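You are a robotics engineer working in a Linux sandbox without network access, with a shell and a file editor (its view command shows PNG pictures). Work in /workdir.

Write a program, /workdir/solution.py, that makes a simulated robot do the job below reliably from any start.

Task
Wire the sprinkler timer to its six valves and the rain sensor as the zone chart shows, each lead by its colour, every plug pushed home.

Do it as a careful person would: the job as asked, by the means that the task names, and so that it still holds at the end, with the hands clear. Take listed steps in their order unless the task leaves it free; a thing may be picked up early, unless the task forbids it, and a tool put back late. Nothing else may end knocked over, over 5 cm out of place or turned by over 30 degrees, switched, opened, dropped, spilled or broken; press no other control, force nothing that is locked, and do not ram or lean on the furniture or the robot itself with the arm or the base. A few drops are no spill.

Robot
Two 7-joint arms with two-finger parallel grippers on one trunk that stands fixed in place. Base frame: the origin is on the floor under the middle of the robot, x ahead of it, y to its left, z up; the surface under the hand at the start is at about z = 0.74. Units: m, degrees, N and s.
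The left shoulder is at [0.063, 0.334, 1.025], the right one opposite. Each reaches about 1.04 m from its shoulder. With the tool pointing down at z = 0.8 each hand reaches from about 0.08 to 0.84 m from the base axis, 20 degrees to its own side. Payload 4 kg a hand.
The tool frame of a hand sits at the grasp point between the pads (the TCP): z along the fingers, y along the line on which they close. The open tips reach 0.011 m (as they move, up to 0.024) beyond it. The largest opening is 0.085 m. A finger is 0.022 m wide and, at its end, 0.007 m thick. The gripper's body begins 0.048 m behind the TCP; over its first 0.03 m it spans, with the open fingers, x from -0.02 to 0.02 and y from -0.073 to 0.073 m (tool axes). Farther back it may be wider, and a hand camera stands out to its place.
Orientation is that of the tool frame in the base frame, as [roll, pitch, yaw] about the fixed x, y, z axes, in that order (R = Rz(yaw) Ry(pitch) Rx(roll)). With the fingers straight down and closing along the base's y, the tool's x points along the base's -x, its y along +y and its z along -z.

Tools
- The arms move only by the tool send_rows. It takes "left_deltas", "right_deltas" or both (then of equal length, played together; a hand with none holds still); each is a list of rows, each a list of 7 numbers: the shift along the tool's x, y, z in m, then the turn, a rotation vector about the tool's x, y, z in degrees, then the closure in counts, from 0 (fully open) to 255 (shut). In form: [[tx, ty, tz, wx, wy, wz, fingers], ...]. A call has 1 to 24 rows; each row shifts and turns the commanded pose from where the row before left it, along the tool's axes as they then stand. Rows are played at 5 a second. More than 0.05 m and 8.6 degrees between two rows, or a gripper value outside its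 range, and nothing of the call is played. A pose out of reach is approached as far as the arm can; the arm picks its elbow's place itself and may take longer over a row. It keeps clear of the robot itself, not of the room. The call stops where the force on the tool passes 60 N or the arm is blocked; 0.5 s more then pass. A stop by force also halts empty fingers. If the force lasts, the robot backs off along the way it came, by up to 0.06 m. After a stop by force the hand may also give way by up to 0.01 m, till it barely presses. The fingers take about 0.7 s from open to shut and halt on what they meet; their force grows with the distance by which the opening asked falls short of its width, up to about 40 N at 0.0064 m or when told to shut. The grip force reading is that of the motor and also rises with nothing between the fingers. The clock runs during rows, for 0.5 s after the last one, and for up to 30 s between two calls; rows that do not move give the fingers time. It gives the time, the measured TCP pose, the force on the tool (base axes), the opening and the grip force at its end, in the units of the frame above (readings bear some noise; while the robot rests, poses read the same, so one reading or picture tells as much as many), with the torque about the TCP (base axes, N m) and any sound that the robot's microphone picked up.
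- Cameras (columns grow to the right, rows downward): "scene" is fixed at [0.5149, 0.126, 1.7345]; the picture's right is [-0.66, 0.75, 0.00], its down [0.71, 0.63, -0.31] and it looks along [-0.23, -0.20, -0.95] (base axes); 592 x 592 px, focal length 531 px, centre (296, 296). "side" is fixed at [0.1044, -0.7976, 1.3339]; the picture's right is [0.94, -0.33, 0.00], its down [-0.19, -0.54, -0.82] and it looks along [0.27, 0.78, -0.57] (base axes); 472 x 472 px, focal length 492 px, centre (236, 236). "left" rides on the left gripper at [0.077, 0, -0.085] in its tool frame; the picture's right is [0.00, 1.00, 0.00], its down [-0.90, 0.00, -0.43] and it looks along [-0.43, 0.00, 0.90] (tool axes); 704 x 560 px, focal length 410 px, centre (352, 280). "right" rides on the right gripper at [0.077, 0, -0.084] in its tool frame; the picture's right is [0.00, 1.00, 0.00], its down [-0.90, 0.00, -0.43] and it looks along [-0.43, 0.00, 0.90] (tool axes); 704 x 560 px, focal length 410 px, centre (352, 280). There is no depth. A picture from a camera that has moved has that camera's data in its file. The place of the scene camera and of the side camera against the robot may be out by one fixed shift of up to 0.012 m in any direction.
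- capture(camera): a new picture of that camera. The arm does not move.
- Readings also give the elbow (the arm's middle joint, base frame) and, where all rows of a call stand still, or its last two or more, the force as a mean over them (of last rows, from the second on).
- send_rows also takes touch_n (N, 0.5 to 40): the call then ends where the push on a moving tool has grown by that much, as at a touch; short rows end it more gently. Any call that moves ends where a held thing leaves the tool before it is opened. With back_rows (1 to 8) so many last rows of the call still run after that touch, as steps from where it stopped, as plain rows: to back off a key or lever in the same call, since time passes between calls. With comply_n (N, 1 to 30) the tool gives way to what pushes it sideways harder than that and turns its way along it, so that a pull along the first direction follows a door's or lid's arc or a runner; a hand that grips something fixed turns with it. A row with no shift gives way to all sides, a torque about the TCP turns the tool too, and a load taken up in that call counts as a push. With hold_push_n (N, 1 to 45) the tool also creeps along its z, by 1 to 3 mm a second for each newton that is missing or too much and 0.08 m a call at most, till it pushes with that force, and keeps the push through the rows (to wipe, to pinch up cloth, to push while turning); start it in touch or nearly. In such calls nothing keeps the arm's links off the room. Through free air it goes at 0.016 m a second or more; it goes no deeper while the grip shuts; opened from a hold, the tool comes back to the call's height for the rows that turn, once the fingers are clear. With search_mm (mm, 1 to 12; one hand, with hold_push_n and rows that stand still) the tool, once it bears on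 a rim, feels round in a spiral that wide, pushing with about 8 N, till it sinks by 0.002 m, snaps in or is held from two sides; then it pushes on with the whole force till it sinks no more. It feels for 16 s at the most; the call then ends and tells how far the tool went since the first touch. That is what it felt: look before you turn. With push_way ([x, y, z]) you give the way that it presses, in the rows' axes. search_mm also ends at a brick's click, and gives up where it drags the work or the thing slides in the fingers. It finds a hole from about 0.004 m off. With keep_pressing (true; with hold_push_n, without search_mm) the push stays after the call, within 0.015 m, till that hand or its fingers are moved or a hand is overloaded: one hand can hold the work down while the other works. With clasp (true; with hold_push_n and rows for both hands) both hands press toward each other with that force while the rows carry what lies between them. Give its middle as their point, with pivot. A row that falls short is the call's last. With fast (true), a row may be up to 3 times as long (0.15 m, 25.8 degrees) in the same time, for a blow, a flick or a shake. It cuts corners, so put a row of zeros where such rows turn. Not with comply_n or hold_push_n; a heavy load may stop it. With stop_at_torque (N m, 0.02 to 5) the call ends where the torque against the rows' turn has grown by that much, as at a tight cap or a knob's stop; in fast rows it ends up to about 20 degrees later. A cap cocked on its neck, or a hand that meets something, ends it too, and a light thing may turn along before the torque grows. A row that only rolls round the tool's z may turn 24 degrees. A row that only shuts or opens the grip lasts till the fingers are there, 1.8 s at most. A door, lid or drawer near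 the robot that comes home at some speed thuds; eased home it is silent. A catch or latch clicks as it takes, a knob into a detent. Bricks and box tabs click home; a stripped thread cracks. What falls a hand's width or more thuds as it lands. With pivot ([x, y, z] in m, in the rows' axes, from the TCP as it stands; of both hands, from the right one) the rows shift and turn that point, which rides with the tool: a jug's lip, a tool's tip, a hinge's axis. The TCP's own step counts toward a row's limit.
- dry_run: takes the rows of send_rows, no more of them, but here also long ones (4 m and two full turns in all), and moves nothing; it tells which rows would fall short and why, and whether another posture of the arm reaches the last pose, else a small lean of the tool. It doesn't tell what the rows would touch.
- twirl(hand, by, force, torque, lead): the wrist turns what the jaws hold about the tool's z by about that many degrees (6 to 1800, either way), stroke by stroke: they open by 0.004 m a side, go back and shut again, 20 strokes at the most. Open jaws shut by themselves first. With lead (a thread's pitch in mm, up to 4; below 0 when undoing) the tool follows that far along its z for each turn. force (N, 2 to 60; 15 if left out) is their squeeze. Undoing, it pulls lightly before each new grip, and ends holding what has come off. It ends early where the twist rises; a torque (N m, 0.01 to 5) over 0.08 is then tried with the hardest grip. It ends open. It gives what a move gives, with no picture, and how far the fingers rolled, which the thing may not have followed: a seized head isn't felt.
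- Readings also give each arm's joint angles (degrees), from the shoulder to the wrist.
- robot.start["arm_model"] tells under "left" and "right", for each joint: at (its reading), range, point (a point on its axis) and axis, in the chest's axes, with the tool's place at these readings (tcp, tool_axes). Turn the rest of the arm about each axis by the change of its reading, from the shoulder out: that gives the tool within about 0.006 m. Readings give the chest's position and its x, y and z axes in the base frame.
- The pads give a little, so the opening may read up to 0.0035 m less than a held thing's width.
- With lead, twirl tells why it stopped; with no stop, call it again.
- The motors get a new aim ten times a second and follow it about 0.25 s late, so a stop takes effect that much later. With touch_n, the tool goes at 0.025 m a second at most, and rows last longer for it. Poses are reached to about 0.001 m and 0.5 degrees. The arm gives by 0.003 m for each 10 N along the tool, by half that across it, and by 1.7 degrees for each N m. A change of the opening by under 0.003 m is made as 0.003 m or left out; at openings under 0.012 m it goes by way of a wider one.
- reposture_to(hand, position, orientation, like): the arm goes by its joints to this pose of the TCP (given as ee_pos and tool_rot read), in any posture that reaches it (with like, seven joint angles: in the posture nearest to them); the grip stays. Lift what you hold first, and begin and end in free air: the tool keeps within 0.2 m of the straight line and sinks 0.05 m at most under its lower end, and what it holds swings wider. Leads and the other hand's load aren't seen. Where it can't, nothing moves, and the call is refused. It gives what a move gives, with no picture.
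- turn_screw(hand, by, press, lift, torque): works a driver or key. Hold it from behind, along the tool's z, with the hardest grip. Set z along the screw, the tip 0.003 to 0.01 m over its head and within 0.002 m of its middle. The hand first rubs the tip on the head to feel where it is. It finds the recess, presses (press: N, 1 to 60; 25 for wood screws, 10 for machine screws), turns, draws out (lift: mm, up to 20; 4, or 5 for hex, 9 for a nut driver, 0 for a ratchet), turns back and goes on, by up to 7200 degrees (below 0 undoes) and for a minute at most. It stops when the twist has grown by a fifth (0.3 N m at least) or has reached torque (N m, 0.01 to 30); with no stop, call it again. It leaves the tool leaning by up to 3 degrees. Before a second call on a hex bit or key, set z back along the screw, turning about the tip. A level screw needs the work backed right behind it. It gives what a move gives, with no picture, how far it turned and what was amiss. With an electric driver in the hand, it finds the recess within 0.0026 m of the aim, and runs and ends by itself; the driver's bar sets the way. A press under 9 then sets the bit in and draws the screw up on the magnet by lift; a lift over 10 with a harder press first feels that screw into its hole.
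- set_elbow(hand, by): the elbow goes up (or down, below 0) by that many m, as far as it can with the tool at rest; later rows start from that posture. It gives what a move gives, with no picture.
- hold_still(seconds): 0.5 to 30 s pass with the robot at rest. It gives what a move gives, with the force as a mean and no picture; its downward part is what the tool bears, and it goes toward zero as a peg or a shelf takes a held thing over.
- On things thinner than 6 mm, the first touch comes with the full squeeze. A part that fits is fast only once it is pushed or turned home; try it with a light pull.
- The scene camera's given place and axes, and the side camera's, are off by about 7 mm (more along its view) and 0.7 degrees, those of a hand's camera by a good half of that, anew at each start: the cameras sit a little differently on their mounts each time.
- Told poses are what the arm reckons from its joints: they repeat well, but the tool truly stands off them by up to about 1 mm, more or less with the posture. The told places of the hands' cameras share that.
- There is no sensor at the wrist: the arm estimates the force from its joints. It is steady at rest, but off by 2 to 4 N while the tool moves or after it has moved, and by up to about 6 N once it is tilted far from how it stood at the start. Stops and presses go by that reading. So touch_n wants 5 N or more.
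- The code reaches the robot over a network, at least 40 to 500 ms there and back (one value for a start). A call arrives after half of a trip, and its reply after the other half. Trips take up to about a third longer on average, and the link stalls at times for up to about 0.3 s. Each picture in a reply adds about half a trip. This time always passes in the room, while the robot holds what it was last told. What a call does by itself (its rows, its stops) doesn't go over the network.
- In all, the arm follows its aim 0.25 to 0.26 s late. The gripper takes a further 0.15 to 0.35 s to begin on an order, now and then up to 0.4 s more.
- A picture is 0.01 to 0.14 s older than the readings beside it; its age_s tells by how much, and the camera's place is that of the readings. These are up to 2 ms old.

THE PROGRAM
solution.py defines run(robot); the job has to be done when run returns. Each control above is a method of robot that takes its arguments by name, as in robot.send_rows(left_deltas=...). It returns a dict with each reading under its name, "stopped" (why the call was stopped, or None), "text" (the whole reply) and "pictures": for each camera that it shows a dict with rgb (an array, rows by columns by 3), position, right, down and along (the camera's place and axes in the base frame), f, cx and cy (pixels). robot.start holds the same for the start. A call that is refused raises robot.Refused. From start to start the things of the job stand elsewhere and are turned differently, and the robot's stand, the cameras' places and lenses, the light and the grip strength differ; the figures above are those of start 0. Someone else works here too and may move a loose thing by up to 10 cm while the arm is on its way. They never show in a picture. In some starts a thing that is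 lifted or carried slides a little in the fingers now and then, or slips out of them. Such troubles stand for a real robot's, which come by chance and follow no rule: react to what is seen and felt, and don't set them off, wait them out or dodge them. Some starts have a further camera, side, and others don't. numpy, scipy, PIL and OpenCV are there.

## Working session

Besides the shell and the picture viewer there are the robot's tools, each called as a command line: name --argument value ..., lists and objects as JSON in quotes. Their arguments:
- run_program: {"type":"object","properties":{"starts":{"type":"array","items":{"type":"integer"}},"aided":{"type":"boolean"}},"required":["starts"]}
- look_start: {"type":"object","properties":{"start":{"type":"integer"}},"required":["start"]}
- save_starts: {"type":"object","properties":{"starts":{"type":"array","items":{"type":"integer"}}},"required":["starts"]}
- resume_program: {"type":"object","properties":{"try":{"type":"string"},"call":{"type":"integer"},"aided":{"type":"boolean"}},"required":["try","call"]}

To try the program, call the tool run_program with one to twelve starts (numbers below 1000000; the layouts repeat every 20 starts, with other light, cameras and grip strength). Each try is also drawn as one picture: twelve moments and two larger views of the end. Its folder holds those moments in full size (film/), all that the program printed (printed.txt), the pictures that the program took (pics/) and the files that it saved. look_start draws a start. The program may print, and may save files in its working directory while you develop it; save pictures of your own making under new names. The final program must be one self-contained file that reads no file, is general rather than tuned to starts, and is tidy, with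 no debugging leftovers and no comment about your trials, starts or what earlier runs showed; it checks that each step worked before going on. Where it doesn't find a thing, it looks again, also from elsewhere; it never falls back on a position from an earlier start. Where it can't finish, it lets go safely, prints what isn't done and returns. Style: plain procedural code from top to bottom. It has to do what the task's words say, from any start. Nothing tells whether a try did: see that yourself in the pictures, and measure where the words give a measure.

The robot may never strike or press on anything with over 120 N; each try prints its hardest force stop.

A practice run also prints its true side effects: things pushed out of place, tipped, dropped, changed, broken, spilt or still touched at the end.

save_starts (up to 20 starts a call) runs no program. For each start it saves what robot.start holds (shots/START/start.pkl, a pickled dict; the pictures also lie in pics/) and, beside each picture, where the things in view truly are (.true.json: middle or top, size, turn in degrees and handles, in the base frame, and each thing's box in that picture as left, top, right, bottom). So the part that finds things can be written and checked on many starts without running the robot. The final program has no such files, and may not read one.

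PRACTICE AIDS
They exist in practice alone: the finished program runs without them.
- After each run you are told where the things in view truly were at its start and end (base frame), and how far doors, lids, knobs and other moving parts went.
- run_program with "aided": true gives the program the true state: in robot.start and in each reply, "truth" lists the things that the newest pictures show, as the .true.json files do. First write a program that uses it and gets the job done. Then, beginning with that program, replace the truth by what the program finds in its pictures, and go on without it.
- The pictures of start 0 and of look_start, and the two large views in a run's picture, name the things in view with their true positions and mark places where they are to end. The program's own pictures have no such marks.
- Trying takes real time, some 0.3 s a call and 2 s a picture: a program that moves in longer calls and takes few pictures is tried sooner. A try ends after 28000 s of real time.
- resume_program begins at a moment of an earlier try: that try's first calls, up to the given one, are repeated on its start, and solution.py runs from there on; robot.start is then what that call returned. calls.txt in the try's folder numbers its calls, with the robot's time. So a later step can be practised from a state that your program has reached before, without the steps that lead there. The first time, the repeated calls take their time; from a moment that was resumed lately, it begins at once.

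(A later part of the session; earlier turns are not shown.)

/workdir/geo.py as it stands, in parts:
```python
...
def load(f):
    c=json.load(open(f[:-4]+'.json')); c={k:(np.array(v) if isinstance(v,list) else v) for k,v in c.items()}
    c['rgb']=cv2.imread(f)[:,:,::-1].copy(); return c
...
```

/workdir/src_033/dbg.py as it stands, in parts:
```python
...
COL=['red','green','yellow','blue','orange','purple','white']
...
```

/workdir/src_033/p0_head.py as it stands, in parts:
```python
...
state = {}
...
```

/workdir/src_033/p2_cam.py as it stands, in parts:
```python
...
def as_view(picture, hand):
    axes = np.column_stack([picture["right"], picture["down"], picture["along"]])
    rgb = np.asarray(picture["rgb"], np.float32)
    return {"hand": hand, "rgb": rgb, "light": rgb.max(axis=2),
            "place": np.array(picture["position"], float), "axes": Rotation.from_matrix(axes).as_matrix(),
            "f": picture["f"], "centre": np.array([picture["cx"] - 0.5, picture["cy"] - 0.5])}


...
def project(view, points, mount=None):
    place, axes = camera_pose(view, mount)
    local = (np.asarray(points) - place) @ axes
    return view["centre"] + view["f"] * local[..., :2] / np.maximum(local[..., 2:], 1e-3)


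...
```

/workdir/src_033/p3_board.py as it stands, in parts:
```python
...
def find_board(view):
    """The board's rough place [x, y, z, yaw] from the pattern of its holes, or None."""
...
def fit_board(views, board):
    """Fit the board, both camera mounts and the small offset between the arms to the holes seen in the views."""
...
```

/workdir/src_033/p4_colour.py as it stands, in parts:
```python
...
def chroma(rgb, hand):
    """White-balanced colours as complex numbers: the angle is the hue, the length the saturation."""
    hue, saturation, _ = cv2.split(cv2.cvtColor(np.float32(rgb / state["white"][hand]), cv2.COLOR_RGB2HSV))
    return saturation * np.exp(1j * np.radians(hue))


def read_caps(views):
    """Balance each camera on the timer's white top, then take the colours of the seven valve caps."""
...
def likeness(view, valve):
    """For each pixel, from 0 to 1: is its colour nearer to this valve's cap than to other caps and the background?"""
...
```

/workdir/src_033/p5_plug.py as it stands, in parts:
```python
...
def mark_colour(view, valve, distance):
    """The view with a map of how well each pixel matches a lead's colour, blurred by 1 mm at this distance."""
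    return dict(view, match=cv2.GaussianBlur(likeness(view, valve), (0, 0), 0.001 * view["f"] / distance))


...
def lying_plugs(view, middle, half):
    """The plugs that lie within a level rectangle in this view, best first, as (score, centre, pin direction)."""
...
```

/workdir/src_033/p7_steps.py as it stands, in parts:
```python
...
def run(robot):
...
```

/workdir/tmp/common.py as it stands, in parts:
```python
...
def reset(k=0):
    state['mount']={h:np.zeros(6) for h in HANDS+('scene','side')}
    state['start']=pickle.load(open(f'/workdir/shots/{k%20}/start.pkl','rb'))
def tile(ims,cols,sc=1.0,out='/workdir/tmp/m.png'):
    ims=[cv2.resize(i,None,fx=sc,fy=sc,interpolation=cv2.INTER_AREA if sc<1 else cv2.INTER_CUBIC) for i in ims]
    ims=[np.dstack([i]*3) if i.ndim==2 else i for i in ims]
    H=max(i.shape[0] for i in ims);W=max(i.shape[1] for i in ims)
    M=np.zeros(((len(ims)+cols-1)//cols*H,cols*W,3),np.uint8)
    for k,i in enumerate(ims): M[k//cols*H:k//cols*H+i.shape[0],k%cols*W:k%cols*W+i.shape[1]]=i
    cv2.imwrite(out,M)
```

run_program --starts '[201,202,203,204,212,217,218,219,227,229,236,240]'

```text
start 201: the program ran to its end; ended at 1471 s after 785 calls; force stops 0; side effects: none; picture: runs/033_start201/film.png
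truly, at the start (base frame, m): orange lead middle [0.292, -0.439, 0.752]; orange plug middle [0.271, -0.339, 0.755], turned -160.0 degrees; orange plug middle [0.307, -0.338, 0.755], turned -53.0 degrees; yellow lead middle [0.285, 0.253, 0.752]; yellow plug middle [0.259, 0.154, 0.755], turned -111.0 degrees; yellow plug middle [0.295, 0.151, 0.755], turned -71.0 degrees; red lead middle [0.353, 0.248, 0.752]; red plug middle [0.327, 0.149, 0.755], turned -54.0 degrees; red plug middle [0.363, 0.146, 0.755], turned -87.0 degrees; white lead middle [0.421, 0.242, 0.752]; white plug middle [0.395, 0.143, 0.755], turned -77.0 degrees; white plug middle [0.43, 0.14, 0.755], turned -35.0 degrees; green lead middle [0.36, -0.437, 0.752]; green plug middle [0.339, -0.337, 0.755], turned -75.0 degrees; green plug middle [0.375, -0.337, 0.755], turned 4.0 degrees; blue lead middle [0.489, 0.236, 0.752]
truly, at the end (base frame, m): orange lead middle [0.352, -0.097, 0.833]; orange plug middle [0.324, -0.153, 0.831], turned 90.0 degrees; orange plug middle [0.427, -0.032, 0.802], turned 109.0 degrees; yellow lead middle [0.365, -0.133, 0.899]; yellow plug middle [0.431, -0.14, 0.802], turned 75.0 degrees; yellow plug middle [0.32, -0.063, 0.83], turned 92.0 degrees; red lead middle [0.352, -0.056, 0.854]; red plug middle [0.429, -0.068, 0.803], turned 75.0 degrees; red plug middle [0.317, 0.027, 0.83], turned 92.0 degrees; white lead middle [0.396, -0.267, 0.894]; white plug middle [0.434, -0.212, 0.802], turned 77.0 degrees; white plug middle [0.327, -0.243, 0.83], turned 92.0 degrees; green lead middle [0.362, 0.048, 0.868]; green plug middle [0.426, 0.004, 0.802], turned 102.0 degrees; green plug middle [0.318, -0.018, 0.83], turned 94.0 degrees; blue lead middle [0.365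, -0.18, 0.894]

start 202: the program ran to its end; ended at 1490 s after 806 calls; force stops 0; side effects: none; picture: runs/033_start202/film.png
truly, at the start (base frame, m): orange lead middle [0.304, -0.488, 0.752]; orange plug middle [0.282, -0.388, 0.755], turned -159.0 degrees; orange plug middle [0.318, -0.387, 0.755], turned -52.0 degrees; yellow lead middle [0.263, 0.189, 0.752]; yellow plug middle [0.252, 0.088, 0.755], turned -102.0 degrees; yellow plug middle [0.288, 0.09, 0.755], turned -62.0 degrees; red lead middle [0.331, 0.194, 0.752]; red plug middle [0.32, 0.092, 0.755], turned -46.0 degrees; red plug middle [0.356, 0.095, 0.755], turned -79.0 degrees; white lead middle [0.399, 0.199, 0.752]; white plug middle [0.388, 0.097, 0.755], turned -68.0 degrees; white plug middle [0.423, 0.099, 0.755], turned -26.0 degrees; green lead middle [0.372, -0.485, 0.752]; green plug middle [0.35, -0.386, 0.755], turned -74.0 degrees; green plug middle [0.386, -0.384, 0.755], turned 4.0 degrees; blue lead middle [0.467, 0.203, 0.752]
truly, at the end (base frame, m): orange lead middle [0.364, -0.127, 0.832]; orange plug middle [0.33, -0.181, 0.83], turned 84.0 degrees; orange plug middle [0.445, -0.071, 0.802], turned 108.0 degrees; yellow lead middle [0.374, -0.164, 0.9]; yellow plug middle [0.438, -0.179, 0.802], turned 75.0 degrees; yellow plug middle [0.336, -0.091, 0.83], turned 86.0 degrees; red lead middle [0.363, -0.091, 0.881]; red plug middle [0.443, -0.107, 0.802], turned 75.0 degrees; red plug middle [0.342, -0.001, 0.83], turned 85.0 degrees; white lead middle [0.39, -0.302, 0.894]; white plug middle [0.434, -0.251, 0.803], turned 78.0 degrees; white plug middle [0.323, -0.27, 0.83], turned 86.0 degrees; green lead middle [0.393, 0.011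, 0.88]; green plug middle [0.448, -0.035, 0.802], turned 101.0 degrees; green plug middle [0.339, -0.046, 0.83], turned 88.0 degrees; blue lead middle [0.35, -0.229, 0.853]

start 203: the program ran to its end; ended at 1763 s after 792 calls; force stops 0; side effects: none; picture: runs/033_start203/film.png
truly, at the start (base frame, m): orange lead middle [0.324, -0.483, 0.752]; orange plug middle [0.294, -0.385, 0.755], turned -155.0 degrees; orange plug middle [0.33, -0.381, 0.755], turned -48.0 degrees; yellow lead middle [0.251, 0.197, 0.752]; yellow plug middle [0.234, 0.097, 0.755], turned -105.0 degrees; yellow plug middle [0.27, 0.097, 0.755], turned -65.0 degrees; red lead middle [0.319, 0.199, 0.752]; red plug middle [0.302, 0.098, 0.755], turned -49.0 degrees; red plug middle [0.338, 0.098, 0.755], turned -82.0 degrees; white lead middle [0.387, 0.2, 0.752]; white plug middle [0.37, 0.099, 0.755], turned -71.0 degrees; white plug middle [0.406, 0.099, 0.755], turned -30.0 degrees; green lead middle [0.391, -0.475, 0.752]; green plug middle [0.362, -0.377, 0.755], turned -70.0 degrees; green plug middle [0.398, -0.373, 0.755], turned 9.0 degrees; blue lead middle [0.455, 0.2, 0.752]
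truly, at the end (base frame, m): orange lead middle [0.347, -0.125, 0.83]; orange plug middle [0.317, -0.18, 0.83], turned 85.0 degrees; orange plug middle [0.432, -0.07, 0.802], turned 108.0 degrees; yellow lead middle [0.36, -0.166, 0.897]; yellow plug middle [0.426, -0.178, 0.802], turned 75.0 degrees; yellow plug middle [0.323, -0.09, 0.83], turned 86.0 degrees; red lead middle [0.339, -0.087, 0.862]; red plug middle [0.43, -0.106, 0.802], turned 75.0 degrees; red plug middle [0.328, 0.0, 0.83], turned 85.0 degrees; white lead middle [0.378, -0.303, 0.891]; white plug middle [0.421, -0.25, 0.802], turned 78.0 degrees; white plug middle [0.311, -0.27, 0.83], turned 86.0 degrees; green lead middle [0.378, 0.014, 0.874]; green plug middle [0.435, -0.034, 0.802], turned 100.0 degrees; green plug middle [0.325, -0.045, 0.83], turned 89.0 degrees; blue lead middle [0.341, -0.217, 0.866]

start 204: the program ran to its end; ended at 1563 s after 789 calls; force stops 0; side effects: none; picture: runs/033_start204/film.png
truly, at the start (base frame, m): orange lead middle [0.309, -0.339, 0.752]; orange plug middle [0.279, -0.241, 0.755], turned -155.0 degrees; orange plug middle [0.315, -0.237, 0.755], turned -48.0 degrees; yellow lead middle [0.28, 0.35, 0.752]; yellow plug middle [0.257, 0.251, 0.755], turned -109.0 degrees; yellow plug middle [0.292, 0.249, 0.755], turned -69.0 degrees; red lead middle [0.348, 0.346, 0.752]; red plug middle [0.324, 0.247, 0.755], turned -53.0 degrees; red plug middle [0.36, 0.245, 0.755], turned -86.0 degrees; white lead middle [0.416, 0.343, 0.752]; white plug middle [0.392, 0.243, 0.755], turned -75.0 degrees; white plug middle [0.428, 0.241, 0.755], turned -34.0 degrees; green lead middle [0.376, -0.331, 0.752]; green plug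 middle [0.347, -0.233, 0.755], turned -70.0 degrees; green plug middle [0.383, -0.229, 0.755], turned 9.0 degrees; blue lead middle [0.484, 0.338, 0.752]
truly, at the end (base frame, m): orange lead middle [0.363, 0.015, 0.836]; orange plug middle [0.33, -0.039, 0.83], turned 88.0 degrees; orange plug middle [0.439, 0.077, 0.802], turned 108.0 degrees; yellow lead middle [0.36, 0.012, 0.853]; yellow plug middle [0.331, 0.051, 0.83], turned 90.0 degrees; yellow plug middle [0.438, -0.031, 0.802], turned 75.0 degrees; red lead middle [0.363, 0.057, 0.857]; red plug middle [0.439, 0.041, 0.803], turned 75.0 degrees; red plug middle [0.332, 0.141, 0.831], turned 89.0 degrees; white lead middle [0.397, -0.158, 0.892]; white plug middle [0.438, -0.103, 0.802], turned 78.0 degrees; white plug middle [0.329, -0.129, 0.83], turned 89.0 degrees; green lead middle [0.385, 0.155, 0.883]; green plug middle [0.44, 0.113, 0.802], turned 101.0 degrees; green plug middle [0.331, 0.096, 0.831], turned 92.0 degrees; blue lead middle [0.36, -0.077, 0.875]

start 212: the program ran to its end; ended at 1476 s after 803 calls; force stops 0; side effects: none; picture: runs/033_start212/film.png
truly, at the start (base frame, m): orange lead middle [0.363, -0.329, 0.752]; orange plug middle [0.344, -0.228, 0.755], turned -161.0 degrees; orange plug middle [0.38, -0.228, 0.755], turned -54.0 degrees; yellow lead middle [0.312, 0.357, 0.752]; yellow plug middle [0.293, 0.257, 0.755], turned -107.0 degrees; yellow plug middle [0.329, 0.257, 0.755], turned -67.0 degrees; red lead middle [0.38, 0.357, 0.752]; red plug middle [0.361, 0.256, 0.755], turned -50.0 degrees; red plug middle [0.397, 0.256, 0.755], turned -83.0 degrees; white lead middle [0.448, 0.356, 0.752]; white plug middle [0.429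, 0.256, 0.755], turned -73.0 degrees; white plug middle [0.465, 0.255, 0.755], turned -31.0 degrees; green lead middle [0.431, -0.327, 0.752]; green plug middle [0.412, -0.227, 0.755], turned -76.0 degrees; green plug middle [0.448, -0.227, 0.755], turned 3.0 degrees; blue lead middle [0.516, 0.355, 0.752]
truly, at the end (base frame, m): orange lead middle [0.362, 0.053, 0.84]; orange plug middle [0.444, 0.093, 0.802], turned 105.0 degrees; orange plug middle [0.346, -0.032, 0.83], turned 97.0 degrees; yellow lead middle [0.392, 0.009, 0.908]; yellow plug middle [0.453, -0.015, 0.802], turned 75.0 degrees; yellow plug middle [0.34, 0.058, 0.831], turned 95.0 degrees; red lead middle [0.381, 0.064, 0.889]; red plug middle [0.448, 0.057, 0.802], turned 75.0 degrees; red plug middle [0.332, 0.147, 0.83], turned 94.0 degrees; white lead middle [0.424, -0.143, 0.894]; white plug middle [0.459, -0.087, 0.803], turned 78.0 degrees; white plug middle [0.353, -0.122, 0.83], turned 94.0 degrees; green lead middle [0.377, 0.17, 0.868]; green plug middle [0.442, 0.129, 0.802], turned 101.0 degrees; green plug middle [0.335, 0.102, 0.83], turned 97.0 degrees; blue lead middle [0.392, -0.054, 0.898]

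start 217: the program ran to its end; ended at 1486 s after 780 calls; force stops 0; side effects: none; picture: runs/033_start217/film.png
truly, at the start (base frame, m): orange lead middle [0.297, -0.373, 0.752]; orange plug middle [0.28, -0.272, 0.755], turned -162.0 degrees; orange plug middle [0.316, -0.272, 0.755], turned -55.0 degrees; yellow lead middle [0.272, 0.307, 0.752]; yellow plug middle [0.25, 0.208, 0.755], turned -109.0 degrees; yellow plug middle [0.286, 0.207, 0.755], turned -69.0 degrees; red lead middle [0.34, 0.305, 0.752]; red plug middle [0.318, 0.205, 0.755], turned -52.0 degrees; red plug middle [0.354, 0.204, 0.755], turned -85.0 degrees; white lead middle [0.408, 0.302, 0.752]; white plug middle [0.386, 0.202, 0.755], turned -75.0 degrees; white plug middle [0.422, 0.201, 0.755], turned -33.0 degrees; green lead middle [0.365, -0.373, 0.752]; green plug middle [0.348, -0.272, 0.755], turned -78.0 degrees; green plug middle [0.384, -0.273, 0.755], turned 1.0 degrees; blue lead middle [0.476, 0.299, 0.752]
truly, at the end (base frame, m): orange lead middle [0.343, -0.027, 0.832]; orange plug middle [0.312, -0.082, 0.83], turned 87.0 degrees; orange plug middle [0.421, 0.033, 0.802], turned 108.0 degrees; yellow lead middle [0.343, -0.03, 0.843]; yellow plug middle [0.313, 0.009, 0.831], turned 90.0 degrees; yellow plug middle [0.419, -0.074, 0.802], turned 75.0 degrees; red lead middle [0.343, 0.006, 0.852]; red plug middle [0.421, -0.003, 0.803], turned 75.0 degrees; red plug middle [0.314, 0.098, 0.83], turned 89.0 degrees; white lead middle [0.367, -0.21, 0.847]; white plug middle [0.419, -0.147, 0.803], turned 77.0 degrees; white plug middle [0.31, -0.172, 0.83], turned 89.0 degrees; green lead middle [0.357, 0.118, 0.862]; green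 plug middle [0.422, 0.07, 0.802], turned 101.0 degrees; green plug middle [0.313, 0.053, 0.83], turned 91.0 degrees; blue lead middle [0.337, -0.094, 0.863]

start 218: the program ran to its end; ended at 1907 s after 964 calls; force stops 0; side effects: none; picture: runs/033_start218/film.png
truly, at the start (base frame, m): orange lead middle [0.292, -0.325, 0.752]; orange plug middle [0.275, -0.224, 0.755], turned -162.0 degrees; orange plug middle [0.311, -0.224, 0.755], turned -55.0 degrees; yellow lead middle [0.257, 0.342, 0.752]; yellow plug middle [0.238, 0.242, 0.755], turned -107.0 degrees; yellow plug middle [0.274, 0.242, 0.755], turned -67.0 degrees; red lead middle [0.325, 0.342, 0.752]; red plug middle [0.306, 0.241, 0.755], turned -50.0 degrees; red plug middle [0.342, 0.241, 0.755], turned -83.0 degrees; white lead middle [0.393, 0.341, 0.752]; white plug middle [0.374, 0.241, 0.755], turned -73.0 degrees; white plug middle [0.41, 0.24, 0.755], turned -31.0 degrees; green lead middle [0.36, -0.325, 0.752]; green plug middle [0.343, -0.224, 0.755], turned -77.0 degrees; green plug middle [0.379, -0.225, 0.755], turned 2.0 degrees; blue lead middle [0.462, 0.34, 0.752]
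truly, at the end (base frame, m): orange lead middle [0.33, 0.036, 0.844]; orange plug middle [0.412, 0.081, 0.802], turned 105.0 degrees; orange plug middle [0.313, -0.044, 0.83], turned 98.0 degrees; yellow lead middle [0.332, -0.002, 0.848]; yellow plug middle [0.307, 0.047, 0.831], turned 94.0 degrees; yellow plug middle [0.419, -0.027, 0.803], turned 75.0 degrees; red lead middle [0.328, 0.045, 0.855]; red plug middle [0.415, 0.045, 0.802], turned 75.0 degrees; red plug middle [0.3, 0.136, 0.83], turned 93.0 degrees; white lead middle [0.39, -0.156, 0.893]; white plug middle [0.425, -0.099, 0.803], turned 78.0 degrees; white plug middle [0.319, -0.133, 0.83], turned 94.0 degrees; green lead middle [0.339, 0.141, 0.826]; green plug middle [0.409, 0.117, 0.803], turned 99.0 degrees; green plug middle [0.303, 0.091, 0.831], turned 100.0 degrees; blue lead middle [0.342, -0.064, 0.857]

start 219: the program ran to its end; ended at 1729 s after 819 calls; force stops 0; side effects: none; picture: runs/033_start219/film.png
truly, at the start (base frame, m): orange lead middle [0.273, -0.476, 0.752]; orange plug middle [0.261, -0.375, 0.755], turned -165.0 degrees; orange plug middle [0.297, -0.377, 0.755], turned -58.0 degrees; yellow lead middle [0.252, 0.196, 0.752]; yellow plug middle [0.237, 0.096, 0.755], turned -105.0 degrees; yellow plug middle [0.273, 0.097, 0.755], turned -65.0 degrees; red lead middle [0.321, 0.198, 0.752]; red plug middle [0.305, 0.097, 0.755], turned -48.0 degrees; red plug middle [0.341, 0.098, 0.755], turned -81.0 degrees; white lead middle [0.388, 0.2, 0.752]; white plug middle [0.373, 0.099, 0.755], turned -71.0 degrees; white plug middle [0.409, 0.1, 0.755], turned -29.0 degrees; green lead middle [0.341, -0.48, 0.752]; green plug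 middle [0.329, -0.379, 0.755], turned -81.0 degrees; green plug middle [0.365, -0.382, 0.755], turned -2.0 degrees; blue lead middle [0.457, 0.201, 0.752]
truly, at the end (base frame, m): orange lead middle [0.373, -0.12, 0.833]; orange plug middle [0.345, -0.193, 0.831], turned 89.0 degrees; orange plug middle [0.454, -0.078, 0.802], turned 107.0 degrees; yellow lead middle [0.378, -0.154, 0.871]; yellow plug middle [0.453, -0.186, 0.802], turned 75.0 degrees; yellow plug middle [0.346, -0.103, 0.83], turned 90.0 degrees; red lead middle [0.371, -0.094, 0.855]; red plug middle [0.454, -0.114, 0.802], turned 75.0 degrees; red plug middle [0.347, -0.013, 0.83], turned 88.0 degrees; white lead middle [0.399, -0.319, 0.844]; white plug middle [0.452, -0.258, 0.802], turned 78.0 degrees; white plug middle [0.343, -0.283, 0.83], turned 88.0 degrees; green lead middle [0.387, -0.011, 0.825]; green plug middle [0.455, -0.042, 0.802], turned 100.0 degrees; green plug middle [0.346, -0.059, 0.831], turned 93.0 degrees; blue lead middle [0.378, -0.229, 0.878]

start 227: the program ran to its end; ended at 1522 s after 826 calls; force stops 0; side effects: none; picture: runs/033_start227/film.png
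truly, at the start (base frame, m): orange lead middle [0.352, -0.378, 0.752]; orange plug middle [0.334, -0.277, 0.755], turned -162.0 degrees; orange plug middle [0.37, -0.277, 0.755], turned -54.0 degrees; yellow lead middle [0.318, 0.297, 0.752]; yellow plug middle [0.3, 0.197, 0.755], turned -106.0 degrees; yellow plug middle [0.336, 0.197, 0.755], turned -66.0 degrees; red lead middle [0.386, 0.298, 0.752]; red plug middle [0.368, 0.197, 0.755], turned -49.0 degrees; red plug middle [0.404, 0.197, 0.755], turned -82.0 degrees; white lead middle [0.454, 0.298, 0.752]; white plug middle [0.436, 0.197, 0.755], turned -72.0 degrees; white plug middle [0.472, 0.197, 0.755], turned -30.0 degrees; green lead middle [0.42, -0.377, 0.752]; green plug middle [0.402, -0.277, 0.755], turned -77.0 degrees; green plug middle [0.438, -0.277, 0.755], turned 2.0 degrees; blue lead middle [0.522, 0.298, 0.752]
truly, at the end (base frame, m): orange lead middle [0.395, 0.012, 0.864]; orange plug middle [0.477, 0.044, 0.802], turned 105.0 degrees; orange plug middle [0.383, -0.085, 0.83], turned 100.0 degrees; yellow lead middle [0.425, -0.059, 0.901]; yellow plug middle [0.49, -0.064, 0.803], turned 75.0 degrees; yellow plug middle [0.373, 0.005, 0.83], turned 96.0 degrees; red lead middle [0.399, 0.01, 0.881]; red plug middle [0.482, 0.008, 0.803], turned 75.0 degrees; red plug middle [0.363, 0.094, 0.831], turned 96.0 degrees; white lead middle [0.464, -0.193, 0.893]; white plug middle [0.498, -0.135, 0.802], turned 77.0 degrees; white plug middle [0.393, -0.174, 0.83], turned 96.0 degrees; green lead middle [0.405, 0.119, 0.862]; green plug middle [0.474, 0.08, 0.802], turned 102.0 degrees; green plug middle [0.368, 0.049, 0.83], turned 99.0 degrees; blue lead middle [0.426, -0.109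, 0.894]

start 229: the program ran to its end; ended at 1721 s after 796 calls; force stops 0; side effects: none; picture: runs/033_start229/film.png
truly, at the start (base frame, m): orange lead middle [0.309, -0.476, 0.752]; orange plug middle [0.286, -0.376, 0.755], turned -159.0 degrees; orange plug middle [0.322, -0.375, 0.755], turned -52.0 degrees; yellow lead middle [0.253, 0.197, 0.752]; yellow plug middle [0.24, 0.096, 0.755], turned -103.0 degrees; yellow plug middle [0.276, 0.098, 0.755], turned -63.0 degrees; red lead middle [0.321, 0.201, 0.752]; red plug middle [0.308, 0.1, 0.755], turned -46.0 degrees; red plug middle [0.344, 0.102, 0.755], turned -79.0 degrees; white lead middle [0.388, 0.205, 0.752]; white plug middle [0.376, 0.104, 0.755], turned -69.0 degrees; white plug middle [0.412, 0.106, 0.755], turned -27.0 degrees; green lead middle [0.377, -0.473, 0.752]; green plug middle [0.354, -0.373, 0.755], turned -74.0 degrees; green plug middle [0.39, -0.372, 0.755], turned 4.0 degrees; blue lead middle [0.457, 0.209, 0.752]
truly, at the end (base frame, m): orange lead middle [0.315, -0.135, 0.827]; orange plug middle [0.275, -0.185, 0.83], turned 76.0 degrees; orange plug middle [0.405, -0.093, 0.803], turned 103.0 degrees; yellow lead middle [0.319, -0.178, 0.896]; yellow plug middle [0.383, -0.198, 0.802], turned 75.0 degrees; yellow plug middle [0.294, -0.097, 0.83], turned 78.0 degrees; red lead middle [0.317, -0.103, 0.874]; red plug middle [0.398, -0.128, 0.802], turned 75.0 degrees; red plug middle [0.312, -0.009, 0.83], turned 77.0 degrees; white lead middle [0.32, -0.307, 0.899]; white plug middle [0.368, -0.269, 0.802], turned 72.0 degrees; white plug middle [0.257, -0.273, 0.83], turned 78.0 degrees; green lead middle [0.372, -0.023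, 0.902]; green plug middle [0.413, -0.057, 0.802], turned 97.0 degrees; green plug middle [0.303, -0.053, 0.83], turned 80.0 degrees; blue lead middle [0.293, -0.237, 0.87]

start 236: the program ran to its end; ended at 1587 s after 850 calls; force stops 0; side effects: none; picture: runs/033_start236/film.png
truly, at the start (base frame, m): orange lead middle [0.363, -0.272, 0.752]; orange plug middle [0.334, -0.174, 0.755], turned -155.0 degrees; orange plug middle [0.369, -0.17, 0.755], turned -48.0 degrees; yellow lead middle [0.318, 0.397, 0.752]; yellow plug middle [0.3, 0.297, 0.755], turned -106.0 degrees; yellow plug middle [0.336, 0.297, 0.755], turned -66.0 degrees; red lead middle [0.386, 0.398, 0.752]; red plug middle [0.368, 0.297, 0.755], turned -49.0 degrees; red plug middle [0.404, 0.297, 0.755], turned -82.0 degrees; white lead middle [0.454, 0.398, 0.752]; white plug middle [0.436, 0.297, 0.755], turned -72.0 degrees; white plug middle [0.472, 0.297, 0.755], turned -30.0 degrees; green lead middle [0.43, -0.264, 0.752]; green plug middle [0.401, -0.166, 0.755], turned -70.0 degrees; green plug middle [0.437, -0.162, 0.755], turned 8.0 degrees; blue lead middle [0.522, 0.398, 0.752]
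truly, at the end (base frame, m): orange lead middle [0.436, 0.111, 0.838]; orange plug middle [0.523, 0.141, 0.802], turned 105.0 degrees; orange plug middle [0.411, 0.028, 0.83], turned 90.0 degrees; yellow lead middle [0.443, 0.079, 0.854]; yellow plug middle [0.415, 0.119, 0.83], turned 87.0 degrees; yellow plug middle [0.519, 0.033, 0.802], turned 74.0 degrees; red lead middle [0.443, 0.114, 0.864]; red plug middle [0.522, 0.105, 0.802], turned 75.0 degrees; red plug middle [0.419, 0.207, 0.831], turned 87.0 degrees; white lead middle [0.407, -0.081, 0.838]; white plug middle [0.516, -0.039, 0.802], turned 77.0 degrees; white plug middle [0.345, -0.153, 0.755], turned -33.0 degrees; green lead middle [0.467, 0.227, 0.868]; green plug middle [0.525, 0.177, 0.802], turned 103.0 degrees; green plug middle [0.416, 0.163, 0.83], turned 90.0 degrees; blue lead middle [0.437, 0.002, 0.852]
Not done: the lead for port 7 is not plugged in at its valve.

start 240: the program ran to its end; ended at 1548 s after 780 calls; force stops 0; side effects: none; picture: runs/033_start240/film.png
truly, at the start (base frame, m): orange lead middle [0.365, -0.431, 0.752]; orange plug middle [0.342, -0.331, 0.755], turned -159.0 degrees; orange plug middle [0.378, -0.33, 0.755], turned -51.0 degrees; yellow lead middle [0.319, 0.238, 0.752]; yellow plug middle [0.301, 0.138, 0.755], turned -106.0 degrees; yellow plug middle [0.337, 0.138, 0.755], turned -66.0 degrees; red lead middle [0.387, 0.239, 0.752]; red plug middle [0.369, 0.138, 0.755], turned -49.0 degrees; red plug middle [0.405, 0.138, 0.755], turned -82.0 degrees; white lead middle [0.454, 0.239, 0.752]; white plug middle [0.437, 0.138, 0.755], turned -72.0 degrees; white plug middle [0.473, 0.138, 0.755], turned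 -30.0 degrees; green lead middle [0.433, -0.427, 0.752]; green plug middle [0.41, -0.328, 0.755], turned -74.0 degrees; green plug middle [0.446, -0.326, 0.755], turned 5.0 degrees; blue lead middle [0.523, 0.239, 0.752]
truly, at the end (base frame, m): orange lead middle [0.385, -0.054, 0.841]; orange plug middle [0.471, -0.02, 0.802], turned 105.0 degrees; orange plug middle [0.364, -0.138, 0.83], turned 92.0 degrees; yellow lead middle [0.318, 0.238, 0.752]; yellow plug middle [0.301, 0.138, 0.755], turned 121.0 degrees; yellow plug middle [0.336, 0.138, 0.755], turned -133.0 degrees; red lead middle [0.403, -0.036, 0.899]; red plug middle [0.472, -0.056, 0.803], turned 75.0 degrees; red plug middle [0.363, 0.042, 0.83], turned 90.0 degrees; white lead middle [0.42, -0.262, 0.842]; white plug middle [0.472, -0.2, 0.802], turned 77.0 degrees; white plug middle [0.364, -0.228, 0.83], turned 90.0 degrees; green lead middle [0.415, 0.058, 0.878]; green plug middle [0.471, 0.016, 0.802], turned 102.0 degrees; green plug middle [0.363, -0.003, 0.83], turned 92.0 degrees; blue lead middle [0.407, -0.163, 0.898]
Not done: the lead for port 5 is not plugged in at its port.
Not done: the lead for port 5 is not plugged in at its valve.
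```

```bash
cd /workdir; for s in 236 240 218; do ls runs/033_start$s/pics | grep png | tr '\n' ' '; echo; echo; done; cat runs/033_start240/printed.txt
```

```text
000_left.png 000_right.png 000_scene.png 000_side.png 006_left.png 010_left.png 014_left.png 018_left.png 022_left.png 029_right.png 033_right.png 037_right.png 041_right.png 045_right.png 051_left.png 058_right.png 061_right.png 066_right.png 069_right.png 087_right.png 093_right.png 101_left.png 146_left.png 182_right.png 185_right.png 189_right.png 205_right.png 210_right.png 217_left.png 262_left.png 299_right.png 302_right.png 305_right.png 321_right.png 326_right.png 333_left.png 377_left.png 410_left.png 413_left.png 416_left.png 432_left.png 438_left.png 444_right.png 512_right.png 564_left.png 568_left.png 571_left.png 585_left.png 591_left.png 598_right.png 638_right.png 671_left.png 674_left.png 677_left.png 693_left.png 698_left.png 704_right.png 746_right.png 785_left.png 788_left.png 791_left.png 807_left.png 812_left.png 818_right.png 861_right.png 907_left.png 910_left.png 

000_left.png 000_right.png 000_scene.png 000_side.png 006_left.png 010_left.png 014_left.png 018_left.png 022_left.png 029_right.png 033_right.png 037_right.png 041_right.png 044_right.png 050_left.png 057_right.png 060_right.png 064_right.png 067_right.png 085_right.png 092_right.png 099_left.png 153_left.png 192_right.png 195_right.png 199_right.png 215_right.png 220_right.png 227_left.png 270_left.png 304_right.png 308_right.png 311_right.png 326_right.png 332_right.png 338_left.png 383_left.png 417_left.png 420_left.png 424_left.png 439_left.png 444_left.png 450_right.png 491_right.png 525_left.png 528_left.png 531_left.png 546_left.png 551_left.png 558_right.png 600_right.png 633_left.png 636_left.png 639_left.png 653_left.png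 659_left.png 665_right.png 708_right.png 745_left.png 748_left.png 751_left.png 756_left.png 759_left.png 762_left.png 768_left.png 771_left.png 774_left.png 779_left.png 782_left.png 785_left.png 790_left.png 794_left.png 797_left.png 802_left.png 805_left.png 808_left.png 813_left.png 816_left.png 819_left.png 825_left.png 828_left.png 831_left.png 835_left.png 838_left.png 

000_left.png 000_right.png 000_scene.png 000_side.png 005_left.png 010_left.png 014_left.png 018_left.png 022_left.png 029_right.png 033_right.png 037_right.png 041_right.png 045_right.png 051_left.png 058_right.png 061_right.png 066_right.png 069_right.png 088_right.png 094_right.png 1025_left.png 1029_left.png 102_left.png 149_left.png 186_right.png 190_right.png 193_right.png 209_right.png 214_right.png 221_left.png 264_left.png 297_right.png 300_right.png 303_right.png 318_right.png 324_right.png 331_left.png 373_left.png 409_left.png 412_left.png 415_left.png 430_left.png 435_left.png 442_right.png 484_right.png 701_left.png 704_left.png 707_left.png 722_left.png 727_left.png 734_right.png 775_right.png 809_left.png 812_left.png 815_left.png 830_left.png 835_left.png 841_right.png 882_right.png 920_left.png 923_left.png 926_left.png 941_left.png 946_left.png 952_right.png 992_right.png 

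Not done: the lead for port 5 is not plugged in at its port.
Not done: the lead for port 5 is not plugged in at its valve.
```

View /workdir/runs/033_start240/film.png

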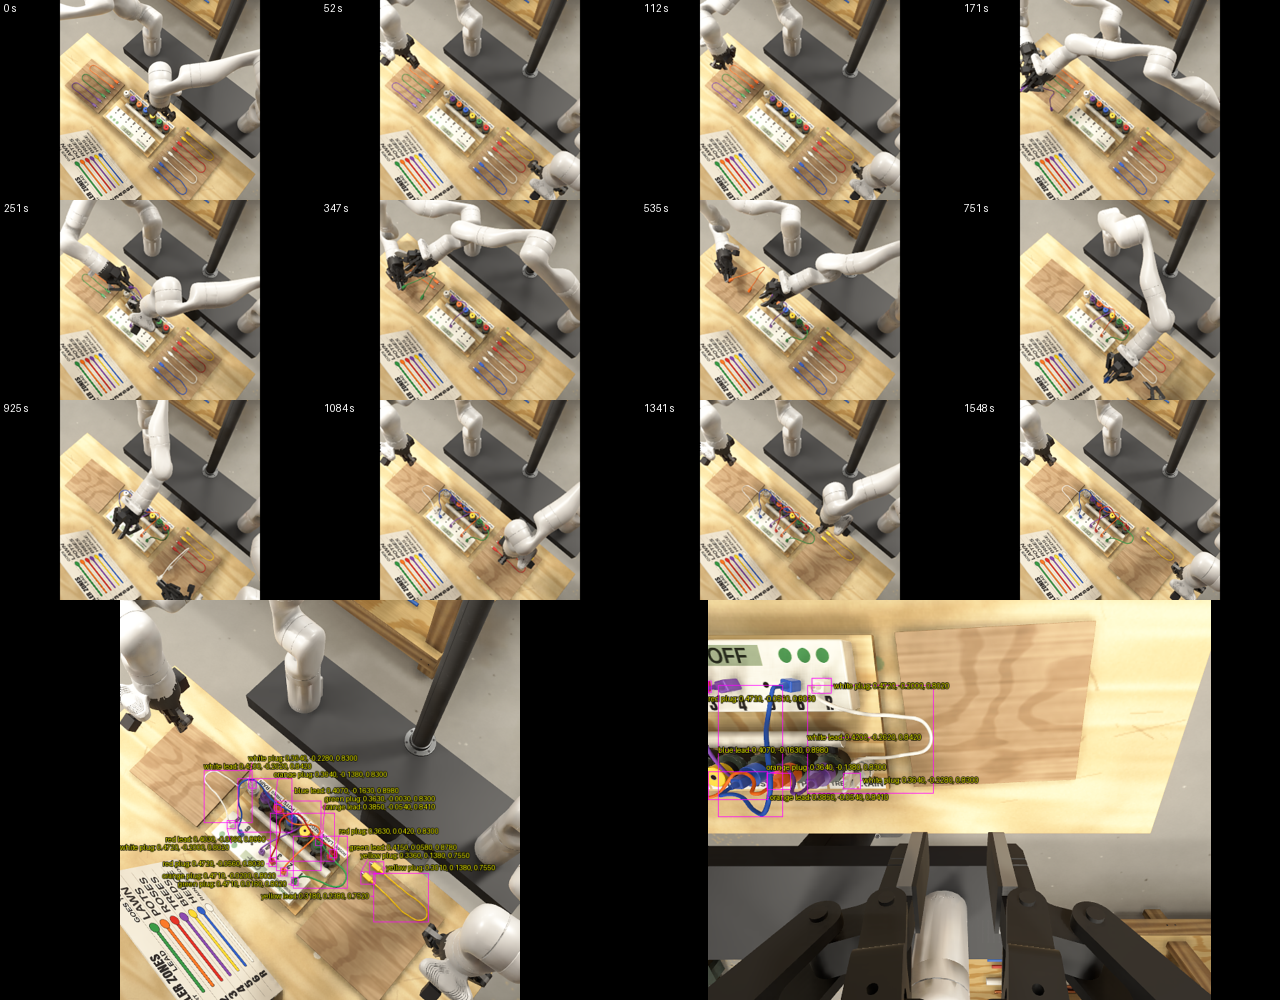

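```bash
cd /workdir && python -c "
from PIL import Image
ims=[Image.open(f'runs/033_start240/pics/{n}.png').convert('RGB') for n in ('745_left','748_left','751_left','762_left')]
m=Image.new('RGB',(1408,1120))
for i,im in enumerate(ims): m.paste(im,((i%2)*704,(i//2)*560))
m.save('tmp/m.png')"; cat tmp/common.py tmp/mkstate.py; cat runs/033_start240/pics/751_left.json
```

```text
import pickle,time,glob,json,sys,os
for f in sorted(glob.glob('/workdir/src/p[0-9]*.py'))+['/workdir/src/dbg.py']: exec(open(f).read())
def loadv(f):
    c=json.load(open(f[:-4]+'.json')); c['rgb']=cv2.imread(f)[:,:,::-1].copy()
    v=as_view(c,os.path.basename(f)[4:-4]); v['file']=f; return v
def pics(run): return [f for f in sorted(glob.glob(f'/workdir/runs/{run}/pics/*.png')) if '/000_' not in f]
def bgr(v): return v['rgb'][:,:,::-1].astype(np.uint8).copy()
def reset(k=0):
    state['mount']={h:np.zeros(6) for h in HANDS+('scene','side')}
    state['start']=pickle.load(open(f'/workdir/shots/{k%20}/start.pkl','rb'))
def tile(ims,cols,sc=1.0,out='/workdir/tmp/m.png'):
    ims=[cv2.resize(i,None,fx=sc,fy=sc,interpolation=cv2.INTER_AREA if sc<1 else cv2.INTER_CUBIC) for i in ims]
    ims=[np.dstack([i]*3) if i.ndim==2 else i for i in ims]
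    H=max(i.shape[0] for i in ims);W=max(i.shape[1] for i in ims)
    M=np.zeros(((len(ims)+cols-1)//cols*H,cols*W,3),np.uint8)
    for k,i in enumerate(ims): M[k//cols*H:k//cols*H+i.shape[0],k%cols*W:k%cols*W+i.shape[1]]=i
    cv2.imwrite(out,M)
exec(open('/workdir/tmp/common.py').read())
run=sys.argv[1]; s=int(run.split('start')[1])
reset(0); st=pickle.load(open(f'/workdir/shots/{s}/start.pkl','rb')); st.pop('pictures'); state['start']=st
vs=[loadv(f) for f in pics(run)[:7]]
b=find_board(vs[0]); print(fit_board(vs,b),state['board']); read_caps(vs); state['face']=(vs[2],state['board']['left'])
pickle.dump(state,open(f'/workdir/tmp/st_{s}.pkl','wb'))
{"position": [0.3006, 0.201, 0.9271], "right": [1.0, -0.0033, -0.0002], "down": [-0.0028, -0.9005, 0.4351], "along": [-0.0017, -0.435, -0.9005], "f": 409.7, "cx": 352.0, "cy": 280.0, "age_s": 0.092}
```

View /workdir/tmp/m.png

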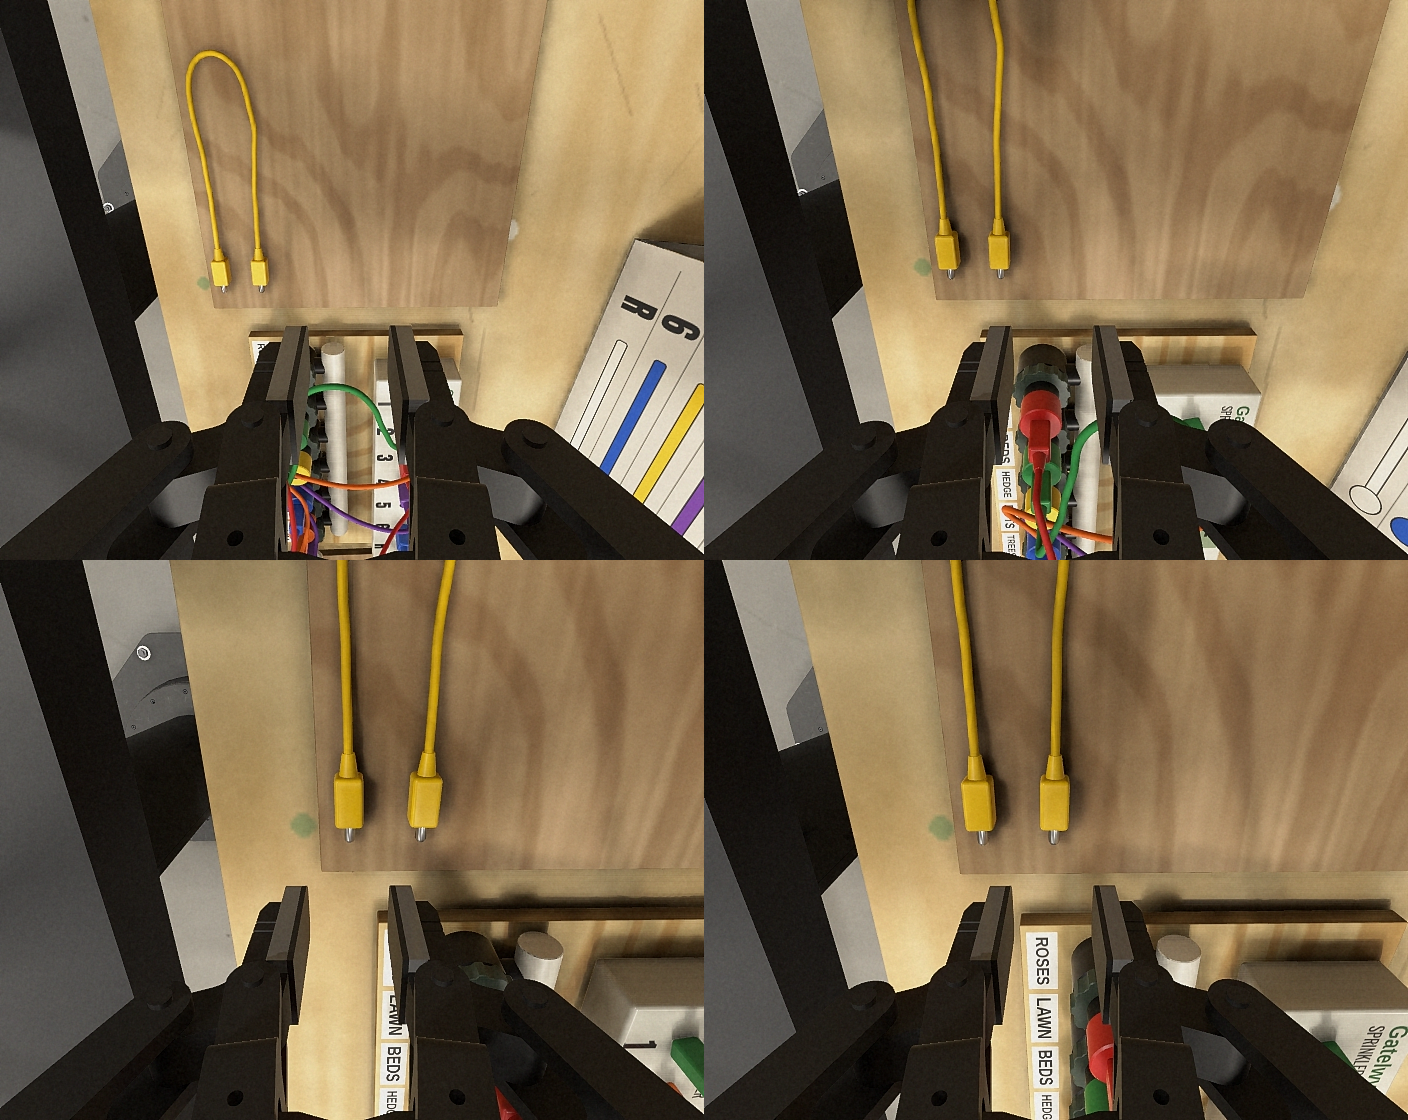

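```bash
cd /workdir && cat > tmp/g1.py <<'E'
exec(open('/workdir/tmp/common.py').read())
def pics(run): return sorted([f for f in glob.glob(f'/workdir/runs/{run}/pics/*.png') if '/000_' not in f], key=lambda f:int(os.path.basename(f).split('_')[0]))
def loadv(f):
    c=json.load(open(f[:-4]+'.json')); c['rgb']=cv2.imread(f)[:,:,::-1].copy()
    v=as_view(c,os.path.basename(f)[:-4].split('_')[1]); v['file']=f; return v
def setup(run):
    s=int(run.split('start')[1]); reset(s)
    cache=f'/workdir/tmp/cache_{run}.pkl'
    vs=[loadv(f) for f in pics(run)[:9]]
    if os.path.exists(cache): state.update(pickle.load(open(cache,'rb')))
    else:
        b=find_board(vs[0]); assert fit_board(vs,b); pickle.dump({k:state[k] for k in ('mount','board')},open(cache,'wb'))
    read_caps(vs); return vs
if __name__=='__main__':
    vs=setup('033_start240')
    print(state['white'], [(COL[i],round(abs(c),2),round(np.degrees(np.angle(c)))) for i,c in enumerate(state['colours'])])
    ims=[]
    for n in ('745','748','751','762'):
        v=loadv(f'runs/033_start240/pics/{n}_left.png'); l=likeness(v,2); ims.append(np.uint8(l*255))
        for c in ([0.301,0.138,0.7555],[0.337,0.138,0.7555]):
            px=project(v,np.array(c)).round().astype(int); rgb=v['rgb'][px[1]-3:px[1]+4,px[0]-3:px[0]+4]; ch=chroma(rgb,'left').mean()
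            print(n,px,rgb.mean((0,1)).round(),round(abs(ch),2),round(np.degrees(np.angle(ch))),l[px[1],px[0]], lying_plugs(mark_colour(v,2,0.2),np.array(c),(0.016,0.016)))
    tile(ims,2,0.7)
E
python tmp/g1.py
```

```text
{'left': array([255.    , 251.6928, 236.2931], dtype=float32), 'right': array([255.    , 249.1942, 229.0437], dtype=float32)} [('red', np.float32(0.79), 2), ('green', np.float32(0.59), 131), ('yellow', np.float32(0.7), 51), ('blue', np.float32(0.68), -134), ('orange', np.float32(0.68), 21), ('purple', np.float32(0.53), -90), ('white', np.float32(0.0), 0)]
745 [222 271] [239. 211.  82.] 0.63 50 1.0 [(np.float64(0.8785976371909255), array([0.3   , 0.138 , 0.7555]), array([-0., -1.,  0.]))]
745 [262 271] [233. 205.  81.] 0.63 50 1.0 [(np.float64(0.8446021006064045), array([0.335 , 0.138 , 0.7555]), array([-0., -1.,  0.]))]
748 [244 250] [204. 162.  28.] 0.85 46 1.0 [(np.float64(0.9614237002232505), array([0.3   , 0.138 , 0.7555]), array([-0., -1.,  0.])), (np.float64(0.7555558887141185), array([0.301 , 0.148 , 0.7555]), array([-0., -1.,  0.]))]
748 [298 250] [206. 165.  31.] 0.84 46 1.0 [(np.float64(0.902273922200874), array([0.335 , 0.138 , 0.7555]), array([-0.0523, -0.9986,  0.    ])), (np.float64(0.7729320932469013), array([0.335 , 0.148 , 0.7555]), array([-0.0523, -0.9986,  0.    ]))]
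751 [350 241] [202. 160.  25.] 0.87 46 0.0 []
751 [428 240] [207. 167.  45.] 0.77 46 0.7015166 []
762 [276 243] [205. 162.  25.] 0.87 46 0.0 []
762 [354 243] [204. 162.  37.] 0.8 45 0.38347426 []
```

View /workdir/tmp/m.png

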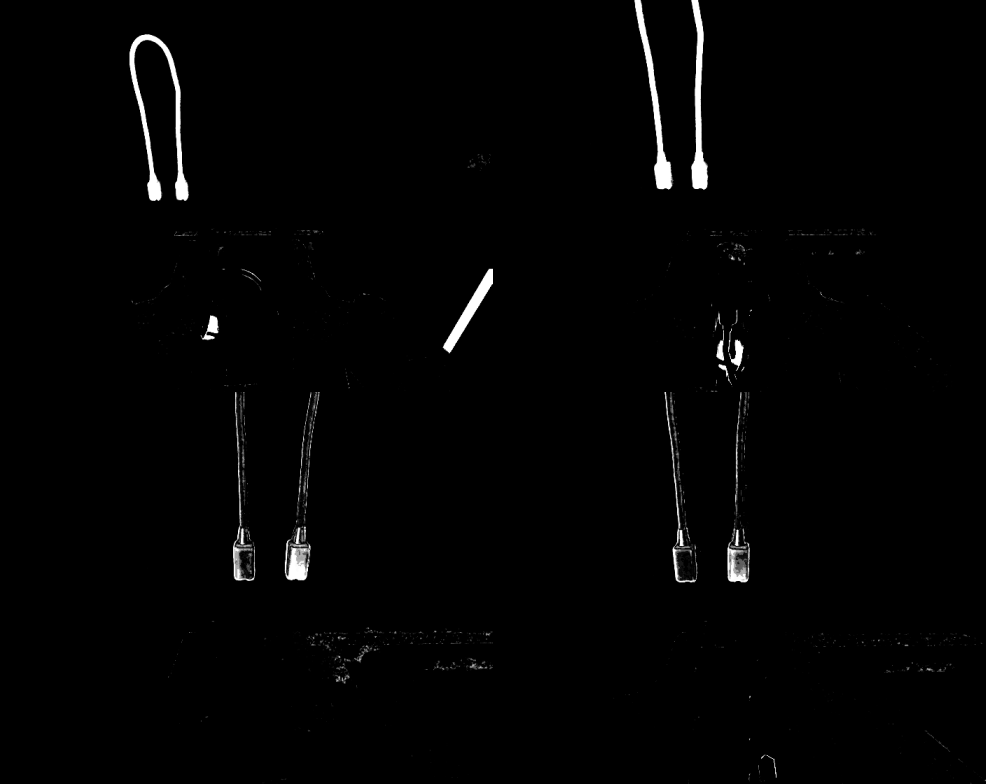

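```bash
cd /workdir && python -c "
from PIL import Image
ims=[Image.open(f'runs/033_start236/pics/{n}.png').convert('RGB') for n in ('638_right','671_left','746_right','785_left','861_right','907_left')]
m=Image.new('RGB',(1408,1680))
for i,im in enumerate(ims): m.paste(im,((i%2)*704,(i//2)*560))
m.save('tmp/m.png')"; grep -n capture runs/033_start236/calls.txt | tail -32 | tr '\n' ';'
```

```text
290:290 600.8 s capture;332:332 661.6 s capture;364:364 709.1 s capture;367:367 721.0 s capture;370:370 730.6 s capture;385:385 768.3 s capture;390:390 787.3 s capture;396:396 805.8 s capture;462:462 893.3 s capture;513:513 956.7 s capture;516:516 965.5 s capture;519:519 975.2 s capture;533:533 1011.9 s capture;538:538 1030.9 s capture;545:545 1051.0 s capture;584:584 1110.3 s capture;616:616 1156.5 s capture;619:619 1166.1 s capture;622:622 1174.2 s capture;637:637 1211.1 s capture;642:642 1230.0 s capture;648:648 1248.2 s capture;689:689 1308.2 s capture;727:727 1354.7 s capture;730:730 1365.4 s capture;733:733 1372.5 s capture;748:748 1409.3 s capture;753:753 1428.1 s capture;759:759 1446.8 s capture;801:801 1508.5 s capture;846:846 1568.3 s capture;849:849 1579.3 s capture;
```

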